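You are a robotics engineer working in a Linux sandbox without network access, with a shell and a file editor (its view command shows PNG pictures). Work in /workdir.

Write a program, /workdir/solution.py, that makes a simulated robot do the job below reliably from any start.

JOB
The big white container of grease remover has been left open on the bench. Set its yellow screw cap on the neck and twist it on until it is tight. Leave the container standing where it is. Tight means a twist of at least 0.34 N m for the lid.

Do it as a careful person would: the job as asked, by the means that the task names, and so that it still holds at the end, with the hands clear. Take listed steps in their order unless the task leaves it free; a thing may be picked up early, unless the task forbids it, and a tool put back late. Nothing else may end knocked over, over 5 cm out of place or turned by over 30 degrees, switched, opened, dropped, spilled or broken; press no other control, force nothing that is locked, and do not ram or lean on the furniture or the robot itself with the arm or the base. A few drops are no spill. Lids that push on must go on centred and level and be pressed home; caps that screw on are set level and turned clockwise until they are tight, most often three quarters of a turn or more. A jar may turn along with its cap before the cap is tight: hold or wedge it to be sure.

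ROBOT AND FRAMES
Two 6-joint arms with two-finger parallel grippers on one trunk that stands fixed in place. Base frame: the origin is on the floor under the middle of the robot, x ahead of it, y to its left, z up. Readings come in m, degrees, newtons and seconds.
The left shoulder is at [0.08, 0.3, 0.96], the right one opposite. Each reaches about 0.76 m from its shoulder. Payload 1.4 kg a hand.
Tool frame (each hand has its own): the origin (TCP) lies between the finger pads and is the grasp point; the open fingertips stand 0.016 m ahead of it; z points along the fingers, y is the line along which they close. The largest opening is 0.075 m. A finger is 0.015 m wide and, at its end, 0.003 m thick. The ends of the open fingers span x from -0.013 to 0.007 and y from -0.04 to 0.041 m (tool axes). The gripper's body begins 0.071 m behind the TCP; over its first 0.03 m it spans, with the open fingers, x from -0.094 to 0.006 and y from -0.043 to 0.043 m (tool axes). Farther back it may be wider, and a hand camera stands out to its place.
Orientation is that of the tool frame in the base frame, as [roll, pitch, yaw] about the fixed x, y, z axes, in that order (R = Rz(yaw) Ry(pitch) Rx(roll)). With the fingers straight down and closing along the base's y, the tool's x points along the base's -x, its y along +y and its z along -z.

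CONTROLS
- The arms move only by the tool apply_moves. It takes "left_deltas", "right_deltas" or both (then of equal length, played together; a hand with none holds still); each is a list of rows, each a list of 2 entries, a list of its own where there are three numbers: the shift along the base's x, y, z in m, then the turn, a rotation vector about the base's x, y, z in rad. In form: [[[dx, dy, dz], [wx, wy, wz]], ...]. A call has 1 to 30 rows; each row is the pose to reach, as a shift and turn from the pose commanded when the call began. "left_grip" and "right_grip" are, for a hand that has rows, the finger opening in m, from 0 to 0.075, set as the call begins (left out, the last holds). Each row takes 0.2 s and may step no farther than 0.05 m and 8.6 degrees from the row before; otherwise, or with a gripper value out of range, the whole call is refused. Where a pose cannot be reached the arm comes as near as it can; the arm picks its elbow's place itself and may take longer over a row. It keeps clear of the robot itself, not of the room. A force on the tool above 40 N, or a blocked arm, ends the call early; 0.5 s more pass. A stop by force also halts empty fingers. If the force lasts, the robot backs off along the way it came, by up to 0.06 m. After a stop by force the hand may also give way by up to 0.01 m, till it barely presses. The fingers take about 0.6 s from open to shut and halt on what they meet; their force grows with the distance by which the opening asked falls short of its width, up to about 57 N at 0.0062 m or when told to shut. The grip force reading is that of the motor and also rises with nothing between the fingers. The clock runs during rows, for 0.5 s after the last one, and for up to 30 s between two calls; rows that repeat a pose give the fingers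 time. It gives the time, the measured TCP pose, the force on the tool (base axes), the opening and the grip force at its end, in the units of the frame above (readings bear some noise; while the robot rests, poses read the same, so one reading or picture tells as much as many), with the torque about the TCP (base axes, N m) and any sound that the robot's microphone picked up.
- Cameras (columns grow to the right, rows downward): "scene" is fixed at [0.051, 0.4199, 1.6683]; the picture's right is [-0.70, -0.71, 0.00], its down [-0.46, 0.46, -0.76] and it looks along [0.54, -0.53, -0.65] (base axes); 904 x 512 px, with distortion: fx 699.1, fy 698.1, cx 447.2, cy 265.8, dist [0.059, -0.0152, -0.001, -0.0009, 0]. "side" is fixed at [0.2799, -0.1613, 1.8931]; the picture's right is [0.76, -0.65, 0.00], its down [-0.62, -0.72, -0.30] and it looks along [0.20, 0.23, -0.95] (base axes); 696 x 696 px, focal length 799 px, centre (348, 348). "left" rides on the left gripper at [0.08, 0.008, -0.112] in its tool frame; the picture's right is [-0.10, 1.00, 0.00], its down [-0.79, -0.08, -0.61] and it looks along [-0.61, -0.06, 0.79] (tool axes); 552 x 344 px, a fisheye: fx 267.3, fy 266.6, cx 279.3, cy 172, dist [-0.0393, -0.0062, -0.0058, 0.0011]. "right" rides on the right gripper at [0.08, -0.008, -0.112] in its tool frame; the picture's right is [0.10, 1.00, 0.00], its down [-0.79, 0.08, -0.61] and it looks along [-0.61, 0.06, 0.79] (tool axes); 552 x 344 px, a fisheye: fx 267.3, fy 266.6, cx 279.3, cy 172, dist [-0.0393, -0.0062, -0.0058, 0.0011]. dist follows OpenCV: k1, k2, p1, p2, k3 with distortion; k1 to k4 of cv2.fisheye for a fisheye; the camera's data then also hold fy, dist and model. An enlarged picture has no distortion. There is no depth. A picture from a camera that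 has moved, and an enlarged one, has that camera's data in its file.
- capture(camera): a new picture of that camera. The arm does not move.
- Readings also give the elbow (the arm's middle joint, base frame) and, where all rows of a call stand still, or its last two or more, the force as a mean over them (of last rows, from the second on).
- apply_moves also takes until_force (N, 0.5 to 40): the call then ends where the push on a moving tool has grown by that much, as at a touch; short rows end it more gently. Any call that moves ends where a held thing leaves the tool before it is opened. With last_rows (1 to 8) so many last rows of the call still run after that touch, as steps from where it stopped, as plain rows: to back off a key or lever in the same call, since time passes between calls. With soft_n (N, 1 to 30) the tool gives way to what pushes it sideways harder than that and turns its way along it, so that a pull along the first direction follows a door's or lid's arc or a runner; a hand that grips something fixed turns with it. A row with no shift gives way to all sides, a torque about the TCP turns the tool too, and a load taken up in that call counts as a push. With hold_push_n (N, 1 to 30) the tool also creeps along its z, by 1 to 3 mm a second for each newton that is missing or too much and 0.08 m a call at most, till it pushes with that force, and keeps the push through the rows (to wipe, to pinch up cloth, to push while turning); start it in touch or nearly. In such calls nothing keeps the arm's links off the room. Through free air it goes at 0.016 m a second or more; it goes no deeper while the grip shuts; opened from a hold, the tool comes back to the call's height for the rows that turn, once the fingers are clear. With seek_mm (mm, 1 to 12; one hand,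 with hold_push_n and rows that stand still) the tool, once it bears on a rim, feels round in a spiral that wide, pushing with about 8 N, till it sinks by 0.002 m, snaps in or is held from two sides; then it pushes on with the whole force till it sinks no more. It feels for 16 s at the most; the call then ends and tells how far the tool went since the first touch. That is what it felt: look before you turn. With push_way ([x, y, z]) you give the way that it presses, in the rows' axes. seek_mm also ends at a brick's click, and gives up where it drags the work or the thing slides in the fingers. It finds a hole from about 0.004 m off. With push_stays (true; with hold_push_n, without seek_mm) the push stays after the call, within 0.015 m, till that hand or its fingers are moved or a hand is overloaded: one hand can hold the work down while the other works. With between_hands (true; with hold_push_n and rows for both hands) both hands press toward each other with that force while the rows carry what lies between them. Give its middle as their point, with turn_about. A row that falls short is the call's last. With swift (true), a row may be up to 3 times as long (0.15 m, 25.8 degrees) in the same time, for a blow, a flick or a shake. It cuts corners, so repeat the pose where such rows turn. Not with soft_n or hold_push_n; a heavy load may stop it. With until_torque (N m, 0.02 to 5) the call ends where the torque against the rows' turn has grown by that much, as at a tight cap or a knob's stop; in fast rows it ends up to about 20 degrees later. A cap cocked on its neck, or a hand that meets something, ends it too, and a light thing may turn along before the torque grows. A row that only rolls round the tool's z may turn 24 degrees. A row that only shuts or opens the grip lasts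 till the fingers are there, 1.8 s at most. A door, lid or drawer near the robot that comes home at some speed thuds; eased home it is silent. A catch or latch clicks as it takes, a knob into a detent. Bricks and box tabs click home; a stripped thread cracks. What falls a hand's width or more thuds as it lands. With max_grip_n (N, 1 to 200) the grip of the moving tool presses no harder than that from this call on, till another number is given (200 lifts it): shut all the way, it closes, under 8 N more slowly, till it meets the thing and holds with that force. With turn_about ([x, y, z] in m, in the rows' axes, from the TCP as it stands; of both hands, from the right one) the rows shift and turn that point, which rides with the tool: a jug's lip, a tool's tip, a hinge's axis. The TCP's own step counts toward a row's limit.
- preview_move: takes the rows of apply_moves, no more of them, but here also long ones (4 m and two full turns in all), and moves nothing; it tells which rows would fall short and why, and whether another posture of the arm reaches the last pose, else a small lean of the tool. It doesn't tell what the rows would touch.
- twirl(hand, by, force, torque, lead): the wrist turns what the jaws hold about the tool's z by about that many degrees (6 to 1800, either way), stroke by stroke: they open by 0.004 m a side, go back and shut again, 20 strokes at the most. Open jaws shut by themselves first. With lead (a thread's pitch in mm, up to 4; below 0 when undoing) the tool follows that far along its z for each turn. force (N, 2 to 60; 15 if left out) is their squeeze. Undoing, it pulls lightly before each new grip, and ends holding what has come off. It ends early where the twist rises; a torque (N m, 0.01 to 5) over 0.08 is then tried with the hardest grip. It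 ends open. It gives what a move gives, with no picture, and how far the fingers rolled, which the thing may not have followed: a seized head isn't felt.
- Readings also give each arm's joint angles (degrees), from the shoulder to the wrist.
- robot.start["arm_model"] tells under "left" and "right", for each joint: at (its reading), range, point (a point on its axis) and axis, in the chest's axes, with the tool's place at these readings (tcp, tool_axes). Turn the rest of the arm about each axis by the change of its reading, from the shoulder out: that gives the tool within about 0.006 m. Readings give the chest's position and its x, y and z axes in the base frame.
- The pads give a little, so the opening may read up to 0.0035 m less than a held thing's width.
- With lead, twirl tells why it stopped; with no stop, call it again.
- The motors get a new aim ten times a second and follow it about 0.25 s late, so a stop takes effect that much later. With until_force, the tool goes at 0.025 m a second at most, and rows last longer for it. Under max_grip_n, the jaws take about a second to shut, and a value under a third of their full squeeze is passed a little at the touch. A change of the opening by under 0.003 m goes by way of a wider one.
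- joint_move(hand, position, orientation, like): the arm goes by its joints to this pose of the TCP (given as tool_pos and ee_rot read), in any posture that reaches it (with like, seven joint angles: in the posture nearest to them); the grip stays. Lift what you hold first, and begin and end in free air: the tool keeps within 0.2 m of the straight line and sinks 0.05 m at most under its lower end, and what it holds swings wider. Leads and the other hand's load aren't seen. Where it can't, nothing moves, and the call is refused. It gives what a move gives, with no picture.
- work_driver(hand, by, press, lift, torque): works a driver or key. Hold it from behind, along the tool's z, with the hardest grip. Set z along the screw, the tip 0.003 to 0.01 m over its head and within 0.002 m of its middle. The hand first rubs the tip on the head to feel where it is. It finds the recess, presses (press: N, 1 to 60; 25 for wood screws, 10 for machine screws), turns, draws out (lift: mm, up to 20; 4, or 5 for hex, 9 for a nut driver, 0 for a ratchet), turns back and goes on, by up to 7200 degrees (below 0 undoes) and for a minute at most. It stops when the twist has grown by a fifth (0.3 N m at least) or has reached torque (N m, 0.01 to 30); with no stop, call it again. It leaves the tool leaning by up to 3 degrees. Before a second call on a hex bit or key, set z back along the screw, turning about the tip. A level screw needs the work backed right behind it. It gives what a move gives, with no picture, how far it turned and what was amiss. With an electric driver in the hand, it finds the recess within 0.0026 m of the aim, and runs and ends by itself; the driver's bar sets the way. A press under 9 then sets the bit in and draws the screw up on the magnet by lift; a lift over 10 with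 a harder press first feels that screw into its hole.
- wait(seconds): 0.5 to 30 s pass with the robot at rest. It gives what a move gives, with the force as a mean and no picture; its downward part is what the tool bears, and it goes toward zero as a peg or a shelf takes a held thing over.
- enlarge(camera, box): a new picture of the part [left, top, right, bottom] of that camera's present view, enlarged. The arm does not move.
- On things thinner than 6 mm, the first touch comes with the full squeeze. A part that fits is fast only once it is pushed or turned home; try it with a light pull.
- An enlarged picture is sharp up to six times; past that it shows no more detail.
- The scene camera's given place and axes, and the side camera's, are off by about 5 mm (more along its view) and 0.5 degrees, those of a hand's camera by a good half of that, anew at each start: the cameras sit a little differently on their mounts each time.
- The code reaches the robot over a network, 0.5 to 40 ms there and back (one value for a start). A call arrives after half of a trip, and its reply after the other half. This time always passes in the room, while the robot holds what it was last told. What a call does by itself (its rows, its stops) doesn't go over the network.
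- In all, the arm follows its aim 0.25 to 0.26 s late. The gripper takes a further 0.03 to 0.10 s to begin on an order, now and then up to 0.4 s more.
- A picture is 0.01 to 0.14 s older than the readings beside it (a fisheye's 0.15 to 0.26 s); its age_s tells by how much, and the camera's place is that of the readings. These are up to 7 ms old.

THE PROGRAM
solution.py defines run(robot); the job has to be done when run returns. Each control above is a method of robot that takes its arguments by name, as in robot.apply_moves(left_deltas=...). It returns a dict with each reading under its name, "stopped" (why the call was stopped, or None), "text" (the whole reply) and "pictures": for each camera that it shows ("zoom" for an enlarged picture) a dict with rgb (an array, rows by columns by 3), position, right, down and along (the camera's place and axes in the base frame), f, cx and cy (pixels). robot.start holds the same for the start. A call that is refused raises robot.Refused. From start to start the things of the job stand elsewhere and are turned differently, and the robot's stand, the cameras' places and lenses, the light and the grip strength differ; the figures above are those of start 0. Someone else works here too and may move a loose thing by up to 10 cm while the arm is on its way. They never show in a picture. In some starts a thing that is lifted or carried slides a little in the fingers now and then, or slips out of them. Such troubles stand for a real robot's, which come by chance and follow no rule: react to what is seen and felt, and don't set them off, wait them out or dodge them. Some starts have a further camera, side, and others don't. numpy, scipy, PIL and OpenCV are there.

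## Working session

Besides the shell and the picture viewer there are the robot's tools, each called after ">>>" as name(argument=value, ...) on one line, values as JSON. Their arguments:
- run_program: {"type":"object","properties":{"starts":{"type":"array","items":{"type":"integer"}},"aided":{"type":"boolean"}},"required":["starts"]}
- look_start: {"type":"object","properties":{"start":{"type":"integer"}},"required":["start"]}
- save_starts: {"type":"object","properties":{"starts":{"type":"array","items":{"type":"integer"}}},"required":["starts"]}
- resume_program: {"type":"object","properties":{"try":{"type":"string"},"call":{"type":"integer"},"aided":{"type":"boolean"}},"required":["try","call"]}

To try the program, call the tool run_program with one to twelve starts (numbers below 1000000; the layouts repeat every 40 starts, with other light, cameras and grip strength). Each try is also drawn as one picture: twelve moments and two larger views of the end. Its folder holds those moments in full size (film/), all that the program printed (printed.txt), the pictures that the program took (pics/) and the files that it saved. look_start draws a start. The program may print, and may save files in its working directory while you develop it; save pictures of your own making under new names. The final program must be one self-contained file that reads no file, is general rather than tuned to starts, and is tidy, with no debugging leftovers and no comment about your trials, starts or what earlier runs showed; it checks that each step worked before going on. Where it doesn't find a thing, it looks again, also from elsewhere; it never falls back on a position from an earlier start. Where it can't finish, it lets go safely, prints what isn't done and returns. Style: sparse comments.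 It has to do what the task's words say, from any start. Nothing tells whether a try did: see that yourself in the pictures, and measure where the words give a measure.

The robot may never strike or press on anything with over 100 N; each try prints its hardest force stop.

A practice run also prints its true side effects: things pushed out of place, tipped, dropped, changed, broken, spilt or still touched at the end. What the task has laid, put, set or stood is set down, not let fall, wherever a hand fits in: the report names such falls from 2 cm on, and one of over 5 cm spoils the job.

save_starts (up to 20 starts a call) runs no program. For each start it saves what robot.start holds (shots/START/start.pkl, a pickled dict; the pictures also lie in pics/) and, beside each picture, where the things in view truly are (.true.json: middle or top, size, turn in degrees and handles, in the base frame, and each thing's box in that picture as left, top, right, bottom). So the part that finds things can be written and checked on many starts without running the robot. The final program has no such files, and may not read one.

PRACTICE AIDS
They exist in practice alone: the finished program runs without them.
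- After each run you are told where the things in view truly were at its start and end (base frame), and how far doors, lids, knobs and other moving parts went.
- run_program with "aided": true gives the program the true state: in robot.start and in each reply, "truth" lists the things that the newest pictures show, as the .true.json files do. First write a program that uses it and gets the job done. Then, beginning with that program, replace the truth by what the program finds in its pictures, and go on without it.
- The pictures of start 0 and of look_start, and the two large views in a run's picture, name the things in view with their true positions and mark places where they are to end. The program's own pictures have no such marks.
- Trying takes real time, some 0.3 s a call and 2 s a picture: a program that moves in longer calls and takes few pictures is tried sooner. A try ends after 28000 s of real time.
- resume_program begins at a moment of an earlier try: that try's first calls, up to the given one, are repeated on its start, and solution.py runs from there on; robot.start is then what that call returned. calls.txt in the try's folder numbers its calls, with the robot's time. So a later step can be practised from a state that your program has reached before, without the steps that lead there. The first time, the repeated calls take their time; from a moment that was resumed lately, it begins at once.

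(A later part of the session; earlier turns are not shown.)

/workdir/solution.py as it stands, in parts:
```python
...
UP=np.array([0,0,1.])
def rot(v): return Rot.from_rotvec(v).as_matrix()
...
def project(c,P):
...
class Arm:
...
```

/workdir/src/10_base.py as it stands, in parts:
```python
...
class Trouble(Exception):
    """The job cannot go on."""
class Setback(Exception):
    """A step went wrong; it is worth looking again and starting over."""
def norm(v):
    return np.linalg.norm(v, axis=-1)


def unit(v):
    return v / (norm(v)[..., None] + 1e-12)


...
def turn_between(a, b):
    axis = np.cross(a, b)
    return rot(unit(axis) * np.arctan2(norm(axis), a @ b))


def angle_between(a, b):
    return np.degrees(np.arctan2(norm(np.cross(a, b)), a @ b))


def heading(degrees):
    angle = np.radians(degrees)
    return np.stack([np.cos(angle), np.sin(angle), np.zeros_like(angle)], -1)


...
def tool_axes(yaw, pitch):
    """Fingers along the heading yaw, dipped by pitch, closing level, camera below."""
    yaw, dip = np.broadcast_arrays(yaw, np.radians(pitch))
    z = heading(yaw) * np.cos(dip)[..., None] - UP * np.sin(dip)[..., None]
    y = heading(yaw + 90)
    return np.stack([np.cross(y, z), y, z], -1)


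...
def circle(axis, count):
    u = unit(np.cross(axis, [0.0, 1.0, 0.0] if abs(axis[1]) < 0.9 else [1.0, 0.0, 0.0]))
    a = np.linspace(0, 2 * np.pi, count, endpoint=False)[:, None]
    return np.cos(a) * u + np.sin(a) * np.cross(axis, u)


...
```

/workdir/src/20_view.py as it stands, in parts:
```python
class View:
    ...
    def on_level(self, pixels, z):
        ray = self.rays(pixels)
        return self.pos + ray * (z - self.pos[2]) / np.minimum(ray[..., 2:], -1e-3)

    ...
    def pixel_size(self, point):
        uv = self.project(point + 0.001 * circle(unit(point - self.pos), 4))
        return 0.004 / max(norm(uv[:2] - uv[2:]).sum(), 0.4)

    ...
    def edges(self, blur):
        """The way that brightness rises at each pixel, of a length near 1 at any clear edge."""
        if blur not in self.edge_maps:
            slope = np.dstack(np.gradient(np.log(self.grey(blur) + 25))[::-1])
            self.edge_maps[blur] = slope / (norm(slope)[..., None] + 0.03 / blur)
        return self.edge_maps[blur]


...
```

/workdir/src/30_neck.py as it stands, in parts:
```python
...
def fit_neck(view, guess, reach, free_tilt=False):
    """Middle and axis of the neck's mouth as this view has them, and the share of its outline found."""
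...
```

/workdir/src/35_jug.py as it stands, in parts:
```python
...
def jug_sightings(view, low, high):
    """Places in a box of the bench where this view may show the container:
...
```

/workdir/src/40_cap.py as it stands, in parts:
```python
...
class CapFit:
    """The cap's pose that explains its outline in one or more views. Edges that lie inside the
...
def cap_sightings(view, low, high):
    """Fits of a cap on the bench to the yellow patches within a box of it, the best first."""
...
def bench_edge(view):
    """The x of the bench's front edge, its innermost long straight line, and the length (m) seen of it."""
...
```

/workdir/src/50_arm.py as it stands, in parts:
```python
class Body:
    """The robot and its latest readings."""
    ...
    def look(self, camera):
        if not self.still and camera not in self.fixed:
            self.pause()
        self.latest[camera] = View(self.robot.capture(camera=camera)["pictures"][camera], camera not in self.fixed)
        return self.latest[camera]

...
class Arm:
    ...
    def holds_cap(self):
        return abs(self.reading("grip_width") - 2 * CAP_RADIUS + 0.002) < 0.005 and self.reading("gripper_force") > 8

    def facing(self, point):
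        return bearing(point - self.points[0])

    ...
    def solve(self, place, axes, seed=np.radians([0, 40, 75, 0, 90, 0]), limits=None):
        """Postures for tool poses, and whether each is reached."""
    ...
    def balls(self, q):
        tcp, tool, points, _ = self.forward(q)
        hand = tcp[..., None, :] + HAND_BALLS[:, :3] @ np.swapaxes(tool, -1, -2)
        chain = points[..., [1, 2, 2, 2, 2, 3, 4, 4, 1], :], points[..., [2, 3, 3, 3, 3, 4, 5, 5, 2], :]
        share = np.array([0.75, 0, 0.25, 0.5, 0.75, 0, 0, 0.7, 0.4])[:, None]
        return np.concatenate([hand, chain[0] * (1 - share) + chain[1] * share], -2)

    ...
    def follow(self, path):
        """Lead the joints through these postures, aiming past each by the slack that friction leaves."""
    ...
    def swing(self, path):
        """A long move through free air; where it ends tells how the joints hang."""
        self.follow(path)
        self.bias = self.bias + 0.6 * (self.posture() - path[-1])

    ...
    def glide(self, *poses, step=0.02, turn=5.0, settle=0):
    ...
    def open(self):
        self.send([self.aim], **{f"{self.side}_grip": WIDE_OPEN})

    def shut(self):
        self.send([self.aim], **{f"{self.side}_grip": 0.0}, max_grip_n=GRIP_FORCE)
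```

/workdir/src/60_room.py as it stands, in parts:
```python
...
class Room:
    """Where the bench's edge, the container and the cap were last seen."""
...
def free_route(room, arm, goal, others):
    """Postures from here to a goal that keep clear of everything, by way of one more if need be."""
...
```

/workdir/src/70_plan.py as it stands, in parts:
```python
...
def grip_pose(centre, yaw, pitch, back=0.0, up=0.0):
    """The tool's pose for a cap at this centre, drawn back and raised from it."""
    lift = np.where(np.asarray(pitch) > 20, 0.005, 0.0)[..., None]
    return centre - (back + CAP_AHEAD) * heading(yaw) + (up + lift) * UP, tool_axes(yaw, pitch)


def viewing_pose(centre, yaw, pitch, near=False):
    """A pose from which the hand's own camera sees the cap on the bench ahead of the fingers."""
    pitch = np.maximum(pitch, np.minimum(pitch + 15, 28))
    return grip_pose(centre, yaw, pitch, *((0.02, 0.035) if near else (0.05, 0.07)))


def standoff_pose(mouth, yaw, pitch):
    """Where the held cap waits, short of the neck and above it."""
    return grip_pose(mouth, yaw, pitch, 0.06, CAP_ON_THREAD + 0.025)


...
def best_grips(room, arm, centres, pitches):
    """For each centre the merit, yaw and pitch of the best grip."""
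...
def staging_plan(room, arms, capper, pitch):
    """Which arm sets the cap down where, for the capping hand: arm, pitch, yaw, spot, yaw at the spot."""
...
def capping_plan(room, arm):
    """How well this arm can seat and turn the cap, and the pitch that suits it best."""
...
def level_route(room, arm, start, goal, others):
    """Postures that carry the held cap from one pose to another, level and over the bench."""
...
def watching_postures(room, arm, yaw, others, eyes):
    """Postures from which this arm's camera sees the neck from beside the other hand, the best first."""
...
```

```bash
cd /workdir; cat > src/75_eye.py <<'EOF'
class Eye:
    """A camera that stands still, set right by where it sees the neck."""

    def __init__(self, body, camera, mouth):
        self.body, self.camera, self.on_hand = body, camera, camera not in body.fixed
        self.mouth, self.neck, self.turn = mouth, mouth, np.eye(3)
        view = body.look(camera)
        if self.on_hand:
            self.neck = fit_neck(view, mouth, 0.07)[0]
        self.ok = self.find_neck() and self.find_neck()

    def find_neck(self, reach=0.012):
        zoom = self.body.zoom(self.camera, self.neck, 0.04)
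        if zoom is None:
            return False
        centre, axis, share = fit_neck(zoom, self.neck, reach, self.on_hand)
        log("neck", self.camera, centre, axis, round(share, 2))  # DEV
        if share > 0.55:
            self.neck, self.turn = centre, turn_between(axis, UP)
        return share > 0.55

    def view(self, point, radius=0.05):
        zoom = self.body.zoom(self.camera, self.neck + (point - self.mouth) @ self.turn, radius)
        if zoom:
            zoom.pos, zoom.axes = self.mouth + self.turn @ (zoom.pos - self.neck), self.turn @ zoom.axes
        return zoom


EOF
cat > src/80_job.py <<'EOF'
SEARCH_LOW, SEARCH_HIGH = np.array([0.42, -0.42]), np.array([0.92, 0.46])


class Job:
    def __init__(self, robot):
        self.body, self.room = Body(robot), Room()
        self.arms = [Arm(self.body, side) for side in ("left", "right")]
        self.edges, self.eyes = {}, []
        self.hold = None

    def other(self, arm):
        return self.arms[arm is self.arms[0]]

    def other_balls(self, arm):
        other = self.other(arm)
        return other.balls(other.posture())

    def travel(self, arm, posture):
        if np.abs(posture - arm.posture()).max() > np.radians(3):
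            arm.swing(free_route(self.room, arm, posture, self.other_balls(arm)))

    def sight_jug(self, camera):
        for score, mouth, by_yaw in jug_sightings(self.body.latest[camera], SEARCH_LOW, SEARCH_HIGH)[:2]:
            zoom = score > 0.22 and self.body.zoom(camera, mouth, 0.04)
            if zoom:
                centre, _, share = fit_neck(zoom, mouth, 0.006)
                log("jug", camera, round(score, 2), mouth, centre, round(share, 2), YAWS[by_yaw.argmax()])  # DEV
                if share > 0.55:
                    return zoom.on_level(zoom.project(centre), MOUTH_Z), YAWS[by_yaw.argmax()]
        return None

    def sight_loose_cap(self, camera):
        fits = cap_sightings(self.body.latest[camera], SEARCH_LOW, SEARCH_HIGH)
        if not fits:
            return None
        view = self.body.latest[camera]
        return view.on_level(view.project(fits[0].centre), CAP_ON_BENCH)

    def survey(self):
        """Find the bench's edge, the container and the cap."""
        room, jug, cap = self.room, None, None
        for camera in self.body.fixed:
            view = self.body.look(camera)
            if camera not in self.edges:
                edge, length = bench_edge(view)
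                if length > 0.25:
                    self.edges[camera] = edge
                    room.edge = next(iter(self.edges.values()))
            jug = jug or self.sight_jug(camera)
            cap = self.sight_loose_cap(camera) if cap is None else cap
            if jug and cap is not None and self.edges:
                (room.mouth, room.yaw), room.cap = jug, cap
                log("survey", room.edge, room.mouth, room.yaw, room.cap)  # DEV
                return
        raise Trouble("not found")

    def own_view_of_cap(self, arm, guess, axis=UP, reach=0.012, tilt_sd=4.0):
        """The cap as the arm's own camera has it, which is true to the fingers."""
        fit = CapFit([self.body.look(arm.side)], guess, axis, reach, tilt_sd)
        zoom = self.body.zoom(arm.side, fit.centre, 0.04) if fit.share > 0.2 else None
        if zoom:
            fit = CapFit([zoom], fit.centre, axis, 0.01, tilt_sd)
        log_own(self, arm, fit)  # DEV
        return fit

    def pick(self, arm, yaw, pitch):
        room = self.room
        posture, reached = arm.solve(*viewing_pose(room.cap, yaw, pitch))
        self.travel(arm, posture)
        fit = self.own_view_of_cap(arm, room.cap, reach=0.04)
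        if not fit.ok or norm((fit.centre - room.cap)[:2]) > 0.03:
            raise Setback("the cap is not where it was seen")
        arm.glide(viewing_pose(fit.centre, yaw, pitch, near=True))
        fit = self.own_view_of_cap(arm, fit.centre, fit.axis)
        if not fit.ok:
            raise Setback("the cap is out of the hand's sight")
        arm.glide(level_with(fit.axis, grip_pose(fit.centre, yaw, pitch, 0.012, 0.02)),
                  level_with(fit.axis, grip_pose(fit.centre, yaw, pitch, up=0.004)))
        fit = self.own_view_of_cap(arm, fit.centre, fit.axis)
        if not fit.ok:
            raise Setback("the cap is not between the fingers")
        arm.glide(level_with(fit.axis, grip_pose(fit.centre, yaw, pitch)), settle=1)
        arm.shut()
        if not arm.holds_cap():
            raise Setback("the fingers missed the cap")
        place, axes = arm.pose()
        self.hold = (fit.centre - place) @ axes, fit.axis @ axes
        return place, axes

    def stage(self, arm, pitch, yaw, spot, spot_yaw):
        """Move the cap to the bench's edge, where it can be gripped from the side."""
        place, axes = self.pick(arm, yaw, pitch)
        swivel = rot(UP * np.radians(spot_yaw - yaw))
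        goal, goal_axes = place + spot - self.room.cap, swivel @ axes
        above = goal + 0.025 * UP, goal_axes
        arm.glide((place + 0.025 * UP, axes))
        arm.follow(level_route(self.room, arm, arm.pose(), above, self.other_balls(arm)))
        arm.glide(above, (goal + 0.004 * UP, goal_axes), (goal - 0.001 * UP, goal_axes), step=0.012)
        if not arm.holds_cap():
            raise Setback("the cap slipped from the fingers")
        arm.open()
        arm.glide(grip_pose(goal, spot_yaw, pitch, 0.02, 0.04), viewing_pose(goal, spot_yaw, pitch))
        self.travel(arm, arm.rest)

    def post_watch(self, arm, yaw, busy):
        """Put the free hand where its camera sees the neck, and set all cameras right by it."""
        room, body = self.room, self.body
        lenses = [body.latest[camera].pos for camera in body.fixed if camera in body.latest]
        for posture in watching_postures(room, arm, yaw, busy, lenses)[:60:15]:
            self.travel(arm, posture)
            eye = Eye(body, arm.side, room.mouth)
            if eye.ok:
                return eye
        raise Setback("the free hand's camera does not see the neck")

    def fixed_eyes(self):
        eyes = []
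        for camera in self.body.fixed:
            view = self.body.look(camera)
            eye = Eye(self.body, camera, self.room.mouth)
            eyes.append(eye)
        return [eye for eye in eyes if eye.ok]

    def sight_held_cap(self, arm, reach=0.012):
        """The held cap relative to the neck, as all eyes together have it."""
        place, axes = arm.pose()
        guess, axis = place + axes @ self.hold[0], axes @ self.hold[1]
        views = [view for view in (eye.view(guess, 0.04 + reach) for eye in self.eyes) if view]
        fit = CapFit(views, guess, axis, reach, 6.0)
        log_held(self, arm, fit, views)  # DEV
        if not fit.ok or fit.error[:3].max() > 0.001:
            raise Setback("the cap in the hand is not clearly seen")
        self.hold = (fit.centre - place) @ axes, fit.axis @ axes
        return fit

    def holding_pose(self, yaw, centre, axis=UP):
        """The tool's pose that puts the held cap at this centre, along this axis."""
        axes = tool_axes(yaw, 0)
        axes = turn_between(axes @ self.hold[1], axis) @ axes
        return centre - axes @ self.hold[0], axes

    def hook(self, arm, yaw, side):
        """Let the leaning cap's low edge down beside the neck, draw it against the neck, level and press."""
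        low = side * heading(yaw + 90)

        def pose(out, up, lean):
            centre = self.room.mouth + 0.001 * out * low + (CAP_ON_THREAD + 0.001 * up) * UP
            return self.holding_pose(yaw, centre, unit(UP + np.radians(lean) * low))

        for _ in range(4):
            arm.glide(pose(4.5, 9, 6), settle=1)
            fit = self.sight_held_cap(arm)
            if norm((fit.centre - self.room.mouth - 0.0045 * low)[:2]) < 0.001 and angle_between(fit.axis, UP + np.radians(6) * low) < 2:
                break
        arm.glide(pose(4.5, 3, 6), pose(4.5, -3, 6))
        arm.glide(*[pose(3 - 1.5 * k, -4 - k, 6) for k in range(5)])
        arm.glide(pose(-3, -10, 3), pose(-2, -12, 0), pose(0, -16, 0), pose(0, -19, 0))

    def seat(self, arm, yaw):
        mouth = self.room.mouth
        self.sight_held_cap(arm, 0.03)
        for attempt in range(6):
            arm.glide(self.holding_pose(yaw, mouth + (CAP_ON_THREAD + 0.016) * UP))
            self.sight_held_cap(arm)
            self.hook(arm, yaw, 1 if attempt % 2 else -1)
            hold = self.hold
            fit = self.sight_held_cap(arm, 0.02)
            if fit.centre[2] < MOUTH_Z + CAP_SEATED + 0.005:
                return
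            self.hold = hold
        raise Setback("the cap does not go over the neck")

    def set_cap_on(self):
        room = self.room
        for _ in range(3):
            self.survey()
            plans = [capping_plan(room, arm) for arm in self.arms]
            direct = [best_grips(room, arm, room.cap[None], [pitch]) for arm, (_, pitch) in zip(self.arms, plans)]
            k = np.argmax([worth + 8 * (merit[0] > 0.084) for (worth, _), (merit, _, _) in zip(plans, direct)])
            arm, pitch, (merit, yaws, _) = self.arms[k], plans[k][1], direct[k]
            log("plan", arm.side, pitch, merit, yaws)  # DEV
            if merit[0] > 0.084:
                break
            self.stage(*staging_plan(room, self.arms, arm, pitch))
        else:
            raise Setback("the cap is not where it can be gripped")
        yaw = arm.facing(room.mouth)
        standoff = standoff_pose(room.mouth, yaw, pitch)
        route = level_route(room, arm, grip_pose(room.cap, yaws[0], pitch, up=0.11), standoff, self.other_balls(arm)[:1] + 9)
        stroke = arm.solve(*grip_pose(room.mouth, yaw + np.array([-30, 0, 30]), pitch))[0]
        busy = arm.balls(np.vstack([route[::3], stroke, arm.solve(*viewing_pose(room.cap, yaws[0], pitch))[0]]))
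        self.eyes = self.fixed_eyes()
        self.eyes.append(self.post_watch(self.other(arm), yaw, busy))
        place, axes = self.pick(arm, yaws[0], pitch)
        arm.glide((place + 0.02 * UP, axes), (place + 0.11 * UP, axes))
        arm.swing(level_route(room, arm, arm.pose(), standoff, self.other_balls(arm)))
        if not arm.holds_cap():
            raise Setback("the cap slipped from the fingers")
        self.eyes[-1].find_neck()
        self.seat(arm, yaw)
        return arm, pitch


def level_with(axis, pose):
    """The pose rolled so that the fingers close square to a cap's axis."""
    place, axes = pose
    return place, turn_between(axes[:, 1], unit(axes[:, 1] - axis * (axis @ axes[:, 1]))) @ axes


def run(robot):
    job = Job(robot)
    try:
        job.set_cap_on()
    except (Setback, Trouble) as error:
        print("Not done:", error)
EOF
cat > dev/hooks.py <<'EOF'


np.set_printoptions(precision=4, suppress=True, linewidth=220)
TRUTH = {}
CALLS = [0]


def log(*a):
    print("  >", *a, flush=True)


def _take(reply):
    for t in reply.get("truth", []) or []:
        TRUTH[t["name"].split()[0]] = t


def _true():
    L, J = TRUTH.get("lid"), TRUTH.get("grease")
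    if not L or not J:
        return ""
    d = np.array(L["centre"]) - np.r_[J["centre"][:2], MOUTH_Z]
    where = f"rel{np.round(d * 1e3).astype(int).tolist()}" if norm(d) < 0.1 else f"{L['centre']}"
    return f"lid {where} y{L['yaw']} t{L['tilt']} jug{J['centre'][:2]} y{J['yaw']} t{J['tilt']}".replace(", ", " ")


def _ypr(R):
    return np.degrees([np.arctan2(-R[0, 1], R[1, 1]), np.arctan2(-R[2, 2], -R[2, 0]), np.arcsin(R[2, 1])]).round(1)


def _dev(self, arguments=None):
    o = self.readings
    _take(self.robot.start) if not TRUTH else None
    _take(o)
    if arguments is None:
        return
    h = "left" if "left_deltas" in arguments else "right"
    R = Rotation.from_euler("xyz", o[h + "_ee_rot"], degrees=True).as_matrix()
    print(f"t{o['time_s']:.0f} {h[0]} n{len(arguments[h + '_deltas'])} {np.array(o[h + '_tool_pos'])} {_ypr(R)} F{np.round(o[h + '_contact_force']).astype(int)} Mz{o[h + '_moment'][2]:.2f} w{o[h + '_grip_width'] * 1e3:.1f} {_true()}",
          o.get("stopped") or "", o.get("heard") or "", flush=True)


Body.dev = _dev


def log_own(job, arm, fit):
    p, R = arm.pose()
    yaw = _ypr(R)[0]
    F = np.column_stack([heading(yaw), heading(yaw + 90), UP])
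    log("own", arm.side, fit.ok, round(fit.share, 2), fit.centre, "d", ((fit.centre - p) @ F * 1e3).round(1), "tilt", np.degrees(fit.axis @ F)[:2].round(1),
        "err", (fit.error * [1e3, 1e3, 1e3, 57, 57]).round(1))


def log_held(job, arm, fit, views):
    log("held", fit.ok, round(fit.share, 2), len(views), ((fit.centre - job.room.mouth) * 1e3).round(1), "tilt", np.degrees(fit.axis)[:2].round(1),
        round(angle_between(fit.axis, UP), 1), "err", (fit.error * [1e3, 1e3, 1e3, 57, 57]).round(1), _true())
    tiles = []
    for view in views:
        u, v = view.project(fit.centre)
        h = 0.05 / view.pixel_size(fit.centre)
        k = 300 / (2 * h)
        im = cv2.warpAffine(view.rgb, np.array([[k, 0, -k * (u - h)], [0, k, -k * (v - h)]]), (300, 300), flags=cv2.INTER_AREA)
        hull = view.project(fit.centre + CAP_PROFILE[:, None, :1] * circle(fit.axis, 64) + CAP_PROFILE[:, None, 1:] * fit.axis).reshape(-1, 2)
        for pts, col in ((cv2.convexHull(hull.astype(np.float32))[:, 0], (255, 0, 0)), (view.project(job.room.mouth + NECK_RADIUS * circle(UP, 40)), (0, 0, 255))):
            for q in (pts - [u - h, v - h]) * k:
                cv2.circle(im, (int(round(q[0])), int(round(q[1]))), 1, col, -1)
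        tiles.append(im)
    CALLS[0] += 1
    if tiles:
        cv2.imwrite(f"held_{CALLS[0]:02d}.png", np.hstack(tiles)[:, :, ::-1])
EOF
cat > dev/build.py <<'EOF'
import glob, sys, re
parts = [open(f).read().rstrip('\n') for f in sorted(glob.glob('/workdir/src/*.py'))]
text = '\n\n\n'.join(parts) + '\n'
if 'final' in sys.argv:
    text = ''.join(l for l in text.splitlines(True) if not l.rstrip().endswith('# DEV'))
else:
    text += open('/workdir/dev/hooks.py').read()
    for extra in sys.argv[1:]:
        text += '\n\n' + open(extra).read()
compile(text, 'solution.py', 'exec')
open('/workdir/solution.py', 'w').write(text)
print(len(text.splitlines()), 'lines')
EOF
python dev/build.py
```

```text
1144 lines
```

>>> run_program(starts=[14], aided=true)

```text
start 14: the program ran to its end; ended at 25 s after 27 calls; force stops 0; side effects: none; picture: runs/016_start14/film.png
truly, at the start (base frame, m): grease remover container middle [0.611, 0.083, 0.941], turned -128.0 degrees; lid middle [0.54, -0.09, 0.811], turned -90.0 degrees; tool drawer middle [0.653, -0.13, 0.687], slid to 0.0 (shut 0.0, open 0.36)
truly, at the end (base frame, m): grease remover container middle [0.611, 0.083, 0.941], turned -128.0 degrees; lid middle [0.54, -0.09, 0.811], turned -90.0 degrees; tool drawer middle [0.653, -0.13, 0.687], slid to 0.0 (shut 0.0, open 0.36); inspection pad middle [0.812, -0.15, 0.804], turned -87.0 degrees; rubber stamp middle [0.92, -0.095, 0.839], turned -90.0 degrees; gauge platen middle [0.9, 0.05, 0.838], slid to -0.0 (shut 0.0, open 0.055); height gauge lever middle [0.898, 0.007, 0.938], turned to -0.0 degrees (shut 0.0, open 60.0); height gauge middle [0.92, 0.05, 0.905], turned -90.0 degrees; nail brush middle [0.95, -0.21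, 0.817], turned -88.0 degrees
truly, parts that move: tool drawer slides from 0 (shut) to 360 (open) mm: 0 at the start, 0 to 0 on the way, 0 at the end; height gauge lever turns from 0 (shut) to 60 (open) degrees: -0 at the start, -0 to -0 on the way, -0 at the end; gauge platen slides from 0 (shut) to 55 (open) mm: -0 at the start, -0 to -0 on the way, -0 at the end
  > jug side 0.61 [0.6125 0.0875 1.071 ] [0.6137 0.0867 1.0646] 0.95 234
  > survey 0.48200000000000015 [0.6113 0.0857 1.071 ] 234 [ 0.5427 -0.0848  0.811 ]
  > plan left 8 [0.1052] [-14.544]
  > neck side [0.6137 0.0866 1.0647] [ 0.0001 -0.0002  1.    ] 0.96
  > neck side [0.6136 0.0866 1.0647] [ 0.     -0.0002  1.    ] 0.96
  > neck scene [0.611  0.088  1.0776] [-0.     -0.0006  1.    ] 0.91
  > neck scene [0.6108 0.0878 1.0779] [-0.0001 -0.0006  1.    ] 0.91
t10 r n30 [ 0.579  -0.1711  1.1547] [ 64.7  15.1 -60.4] F[2 1 0] Mz-0.04 w75.1 lid [0.54 -0.09 0.811] y-90.0 t0 jug[0.611 0.083] y-128.0 t0  
t13 r n11 [ 0.517  -0.131   1.2945] [ -87.7 -155.   -71.2] F[2 0 0] Mz-0.03 w75.1 lid [0.54 -0.09 0.811] y-90.0 t0 jug[0.611 0.083] y-128.0 t0  
  > neck right [0.601  0.0887 1.0555] [ 0.1142 -0.0234  0.9932] 0.96
  > neck right [0.6009 0.0884 1.0557] [ 0.1138 -0.0231  0.9932] 0.96
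t19 l n21 [ 0.4922 -0.0708  0.886 ] [-14.8  23.   -0.1] F[-6  7  2] Mz-0.02 w75.1 lid [0.54 -0.09 0.811] y-90.0 t0 jug[0.611 0.083] y-128.0 t0  
  > own left True 0.83 [ 0.53   -0.1054  0.8374] d [ 45.4 -22.1 -48.9] tilt [-3.9  0.4] err [1.1 0.5 0.2 0.5 0.6]
t21 l n2 [ 0.5094 -0.1009  0.8791] [-14.5  22.5  -0.3] F[-5  7  1] Mz-0.06 w75.1 lid [0.54 -0.09 0.811] y-90.0 t0 jug[0.611 0.083] y-128.0 t0  
  > own left True 0.83 [ 0.5282 -0.1065  0.8355] d [ 19.6  -0.6 -43.8] tilt [-4.2  0.6] err [1.  0.3 0.2 0.5 0.5]
t24 l n5 [ 0.5253 -0.1072  0.8391] [-14.6   8.2  -0.4] F[-3  3  3] Mz0.03 w75.1 lid [0.54 -0.09 0.811] y-90.0 t0 jug[0.611 0.083] y-128.0 t0  
  > own left False 0.0 [ 0.5282 -0.1065  0.8355] d [ 2.6  1.2 -3.7] tilt [-4.2  0.6] err [inf inf inf inf inf]
Not done: the cap is not between the fingers
```

```bash
cd /workdir; ls runs/016_start14/pics; cat dev/mont.py; cat runs/016_start14/calls.txt | cut -c1-200 | tail -20
```

```text
000_left.json
000_left.png
000_right.json
000_right.png
000_scene.json
000_scene.png
000_side.json
000_side.png
001_side.json
001_side.png
002_zoom.json
002_zoom.png
003_side.json
003_side.png
004_side.json
004_side.png
005_zoom.json
005_zoom.png
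006_zoom.json
006_zoom.png
007_scene.json
007_scene.png
008_scene.json
008_scene.png
009_zoom.json
009_zoom.png
010_zoom.json
010_zoom.png
015_right.json
015_right.png
016_zoom.json
016_zoom.png
017_zoom.json
017_zoom.png
021_left.json
021_left.png
022_zoom.json
022_zoom.png
025_left.json
025_left.png
026_zoom.json
026_zoom.png
030_left.json
030_left.png
import sys, cv2, numpy as np, os
# usage: mont.py out cols width files...
out,cols,w=sys.argv[1],int(sys.argv[2]),int(sys.argv[3]); ims=[]
for f in sys.argv[4:]:
    im=cv2.imread(f); h=int(im.shape[0]*w/im.shape[1]); im=cv2.resize(im,(w,h),interpolation=cv2.INTER_AREA)
    cv2.putText(im,os.path.basename(f)[:-4],(5,16),0,.5,(0,0,255),1); ims.append(im)
rows=[]
for k in range(0,len(ims),cols):
    r=ims[k:k+cols]; H=max(i.shape[0] for i in r)
    r=[np.pad(i,((0,H-i.shape[0]),(0,0),(0,0))) for i in r]+[np.zeros((H,w,3),np.uint8)]*(cols-len(r))
    rows.append(np.hstack(r))
cv2.imwrite(out,np.vstack(rows))
8 2.5 s capture
9 2.6 s enlarge
10 2.7 s enlarge
11 10.0 s apply_moves
12 12.7 s apply_moves
13 13.7 s wait
14 13.8 s capture
15 14.0 s enlarge
16 14.1 s enlarge
17 19.0 s apply_moves
18 20.0 s wait
19 20.0 s capture
20 20.1 s enlarge
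21 21.1 s apply_moves
22 22.2 s wait
23 22.2 s capture
24 22.3 s enlarge
25 23.9 s apply_moves
26 24.9 s wait
27 24.9 s capture
```

View /workdir/runs/016_start14/film.png

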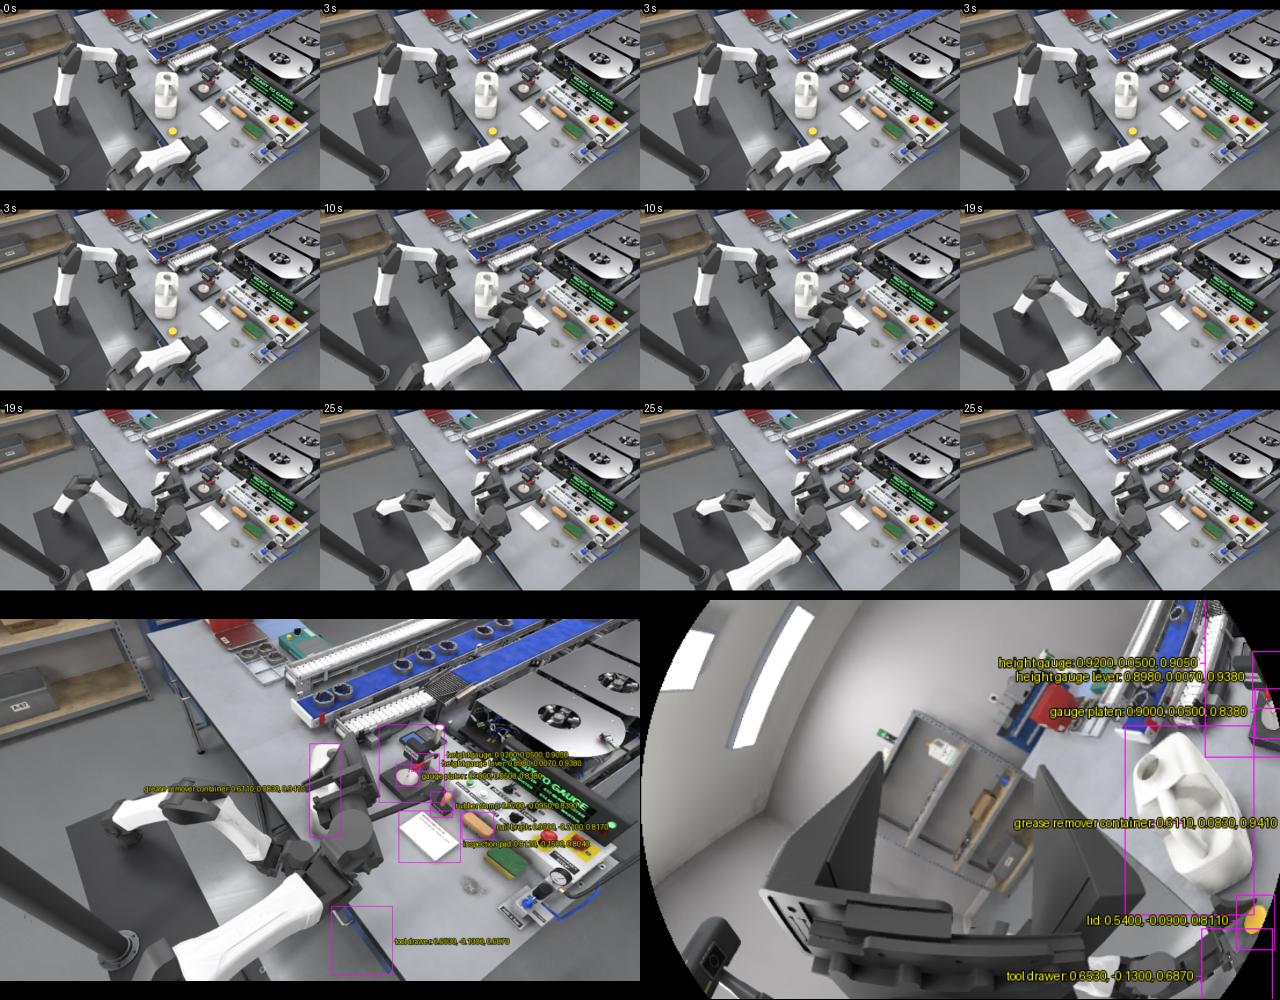

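```bash
cd /workdir; p=runs/016_start14/pics; python dev/mont.py dev/v.png 3 440 $p/021_left.png $p/025_left.png $p/030_left.png $p/022_zoom.png $p/026_zoom.png $p/017_zoom.png; grep -h "lid=" runs/01[0-2]*/printed.txt | head -20 | cut -c1-260
```

```text
hover p=[0.6146 0.0791 1.0959] ypr=[59.8  8.   0.1] F=[-7.7 -2.6 -2.5] Mz=-0.01 w=0.0469 g=24.8 lid=[0.61 0.085 1.104] y-47.0 t5 jug=[0.611 0.083] y-128.0 t0 
hover p=[0.6146 0.0789 1.0931] ypr=[35.   8.4 -0.1] F=[0.0 -0.3 -0.9] Mz=0.01 w=0.0469 g=25.1 lid=[0.611 0.082 1.102] y-72.0 t4 jug=[0.611 0.083] y-128.0 t0 
hover p=[0.6144 0.0793 1.0945] ypr=[ 9.9  7.9 -0.1] F=[-6.9 -7.3 -3.3] Mz=0.05 w=0.0469 g=25.5 lid=[0.611 0.081 1.103] y-97.0 t3 jug=[0.611 0.083] y-128.0 t0 
hover p=[0.6153 0.079  1.0957] ypr=[34.6  8.   0.2] F=[10.6 7.2 2.2] Mz=-0.04 w=0.0469 g=24.9 lid=[0.611 0.084 1.104] y-73.0 t4 jug=[0.611 0.083] y-128.0 t0 
hover p=[0.6148 0.0786 1.0944] ypr=[59.7  8.1  0.2] F=[-3.7 -1.6 1.5] Mz=-0.1 w=0.0469 g=24.9 lid=[0.61 0.085 1.103] y-47.0 t5 jug=[0.611 0.083] y-128.0 t0 
8 0 p=[0.6152 0.079  1.0999] ypr=[59.7  7.8 -0. ] e=[ 0.3  0.3 -0.9] F=[-8.7 -4.1 -3.5] Mz=-0.01 w=0.0469 g=24.7 lid=[0.61 0.085 1.108] y-47.0 t5 jug=[0.611 0.083] y-128.0 t0 
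11 0 p=[0.6147 0.0794 1.1004] ypr=[59.9 11.   0.3] e=[-0.2  0.7 -0.4] F=[-11.6 -6.8 -4.5] Mz=0.03 w=0.0469 g=24.9 lid=[0.611 0.084 1.109] y-47.0 t5 jug=[0.611 0.083] y-128.0 t0 
13 0 p=[0.6159 0.0789 1.1007] ypr=[59.9 13.  -0. ] e=[ 1.   0.2 -0.1] F=[6.9 2.6 3.2] Mz=0.05 w=0.0469 g=24.3 lid=[0.614 0.083 1.108] y-47.0 t7 jug=[0.611 0.083] y-128.0 t0 
15 0 p=[0.6143 0.0776 1.1078] ypr=[59.8 14.6 -0.2] e=[-0.6 -1.1  7. ] F=[-1.3 -1.4 -0.3] Mz=0.01 w=0.0469 g=24.6 lid=[0.612 0.082 1.116] y-47.0 t8 jug=[0.611 0.083] y-128.0 t0 
13 3 p=[0.6149 0.0786 1.0978] ypr=[59.  13.3  3. ] e=[ 0.  -0.1 -3. ] F=[-6.7 -3.2 -3.3] Mz=-0.04 w=0.0469 g=25.5 lid=[0.611 0.085 1.105] y-48.0 t5 jug=[0.611 0.083] y-128.0 t0 
13 -3 p=[0.6157 0.0779 1.0985] ypr=[60.4 13.3 -2.6] e=[ 0.8 -0.8 -2.3] F=[-6.5 -2.8 -4.1] Mz=-0.08 w=0.0469 g=25.0 lid=[0.613 0.083 1.105] y-47.0 t9 jug=[0.611 0.083] y-128.0 t0 
hover p=[0.6146 0.0769 1.0877] ypr=[59.7 11.5  0.4] e=[ 0.9 -1.  -6.8] F=[-8.8 -4.0 -4.0] Mz=-0.03 w=0.0469 g=25.2 lid=[0.61 0.084 1.095] y-47.0 t6 jug=[0.611 0.083] y-128.0 t0 
hover p=[0.6155 0.076  1.0935] ypr=[60.  11.2  0.2] e=[-0.1  0.1 -0.2] F=[1.7 0.5 1.4] Mz=0.04 w=0.0469 g=24.4 lid=[0.611 0.082 1.101] y-47.0 t6 jug=[0.611 0.083] y-128.0 t0 
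hover p=[0.6157 0.0772 1.0941] ypr=[59.7 10.7 -0.1] e=[0.2 0.2 0.6] F=[0.4 0.2 2.0] Mz=0.01 w=0.0469 g=24.2 lid=[0.613 0.082 1.102] y-47.0 t6 jug=[0.611 0.083] y-128.0 t0 
down p=[0.6151 0.0783 1.0879] ypr=[60.  10.9  0. ] e=[-0.4  1.3 -2.6] F=[-10.3 -6.3 -5.1] Mz=0.04 w=0.0469 g=24.9 lid=[0.612 0.083 1.096] y-47.0 t6 jug=[0.611 0.083] y-128.0 t0 
down p=[0.6165 0.0766 1.0886] ypr=[59.8 10.7 -0.2] e=[ 1.  -0.4  1.1] F=[2.3 1.8 -0.7] Mz=0.03 w=0.0469 g=25.3 lid=[0.613 0.083 1.096] y-47.0 t6 jug=[0.611 0.083] y-128.0 t0 
down p=[0.6158 0.0777 1.0886] ypr=[59.9 10.3 -0.2] e=[0.3 0.7 4.1] F=[7.9 3.8 2.0] Mz=-0.01 w=0.0469 g=24.9 lid=[0.613 0.083 1.096] y-47.0 t6 jug=[0.611 0.083] y-128.0 t0 
down p=[0.6158 0.0777 1.0887] ypr=[60.  10.  -0.7] e=[0.3 0.7 7.2] F=[8.3 3.8 2.6] Mz=-0.01 w=0.0469 g=24.8 lid=[0.613 0.083 1.096] y-47.0 t6 jug=[0.611 0.083] y-128.0 t0 
down p=[0.6183 0.0785 1.0871] ypr=[59.9  8.9 -1. ] e=[2.8 1.5 8.6] F=[-6.9 -4.0 -1.2] Mz=-0.05 w=0.0469 g=25.2 lid=[0.614 0.084 1.096] y-47.0 t6 jug=[0.611 0.083] y-128.0 t0 
down p=[0.618  0.0785 1.0881] ypr=[59.9  8.8 -1. ] e=[ 2.5  1.5 12.6] F=[10.6 5.9 3.8] Mz=-0.01 w=0.0469 g=25.3 lid=[0.614 0.084 1.096] y-47.0 t6 jug=[0.611 0.083] y-128.0 t0 
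```

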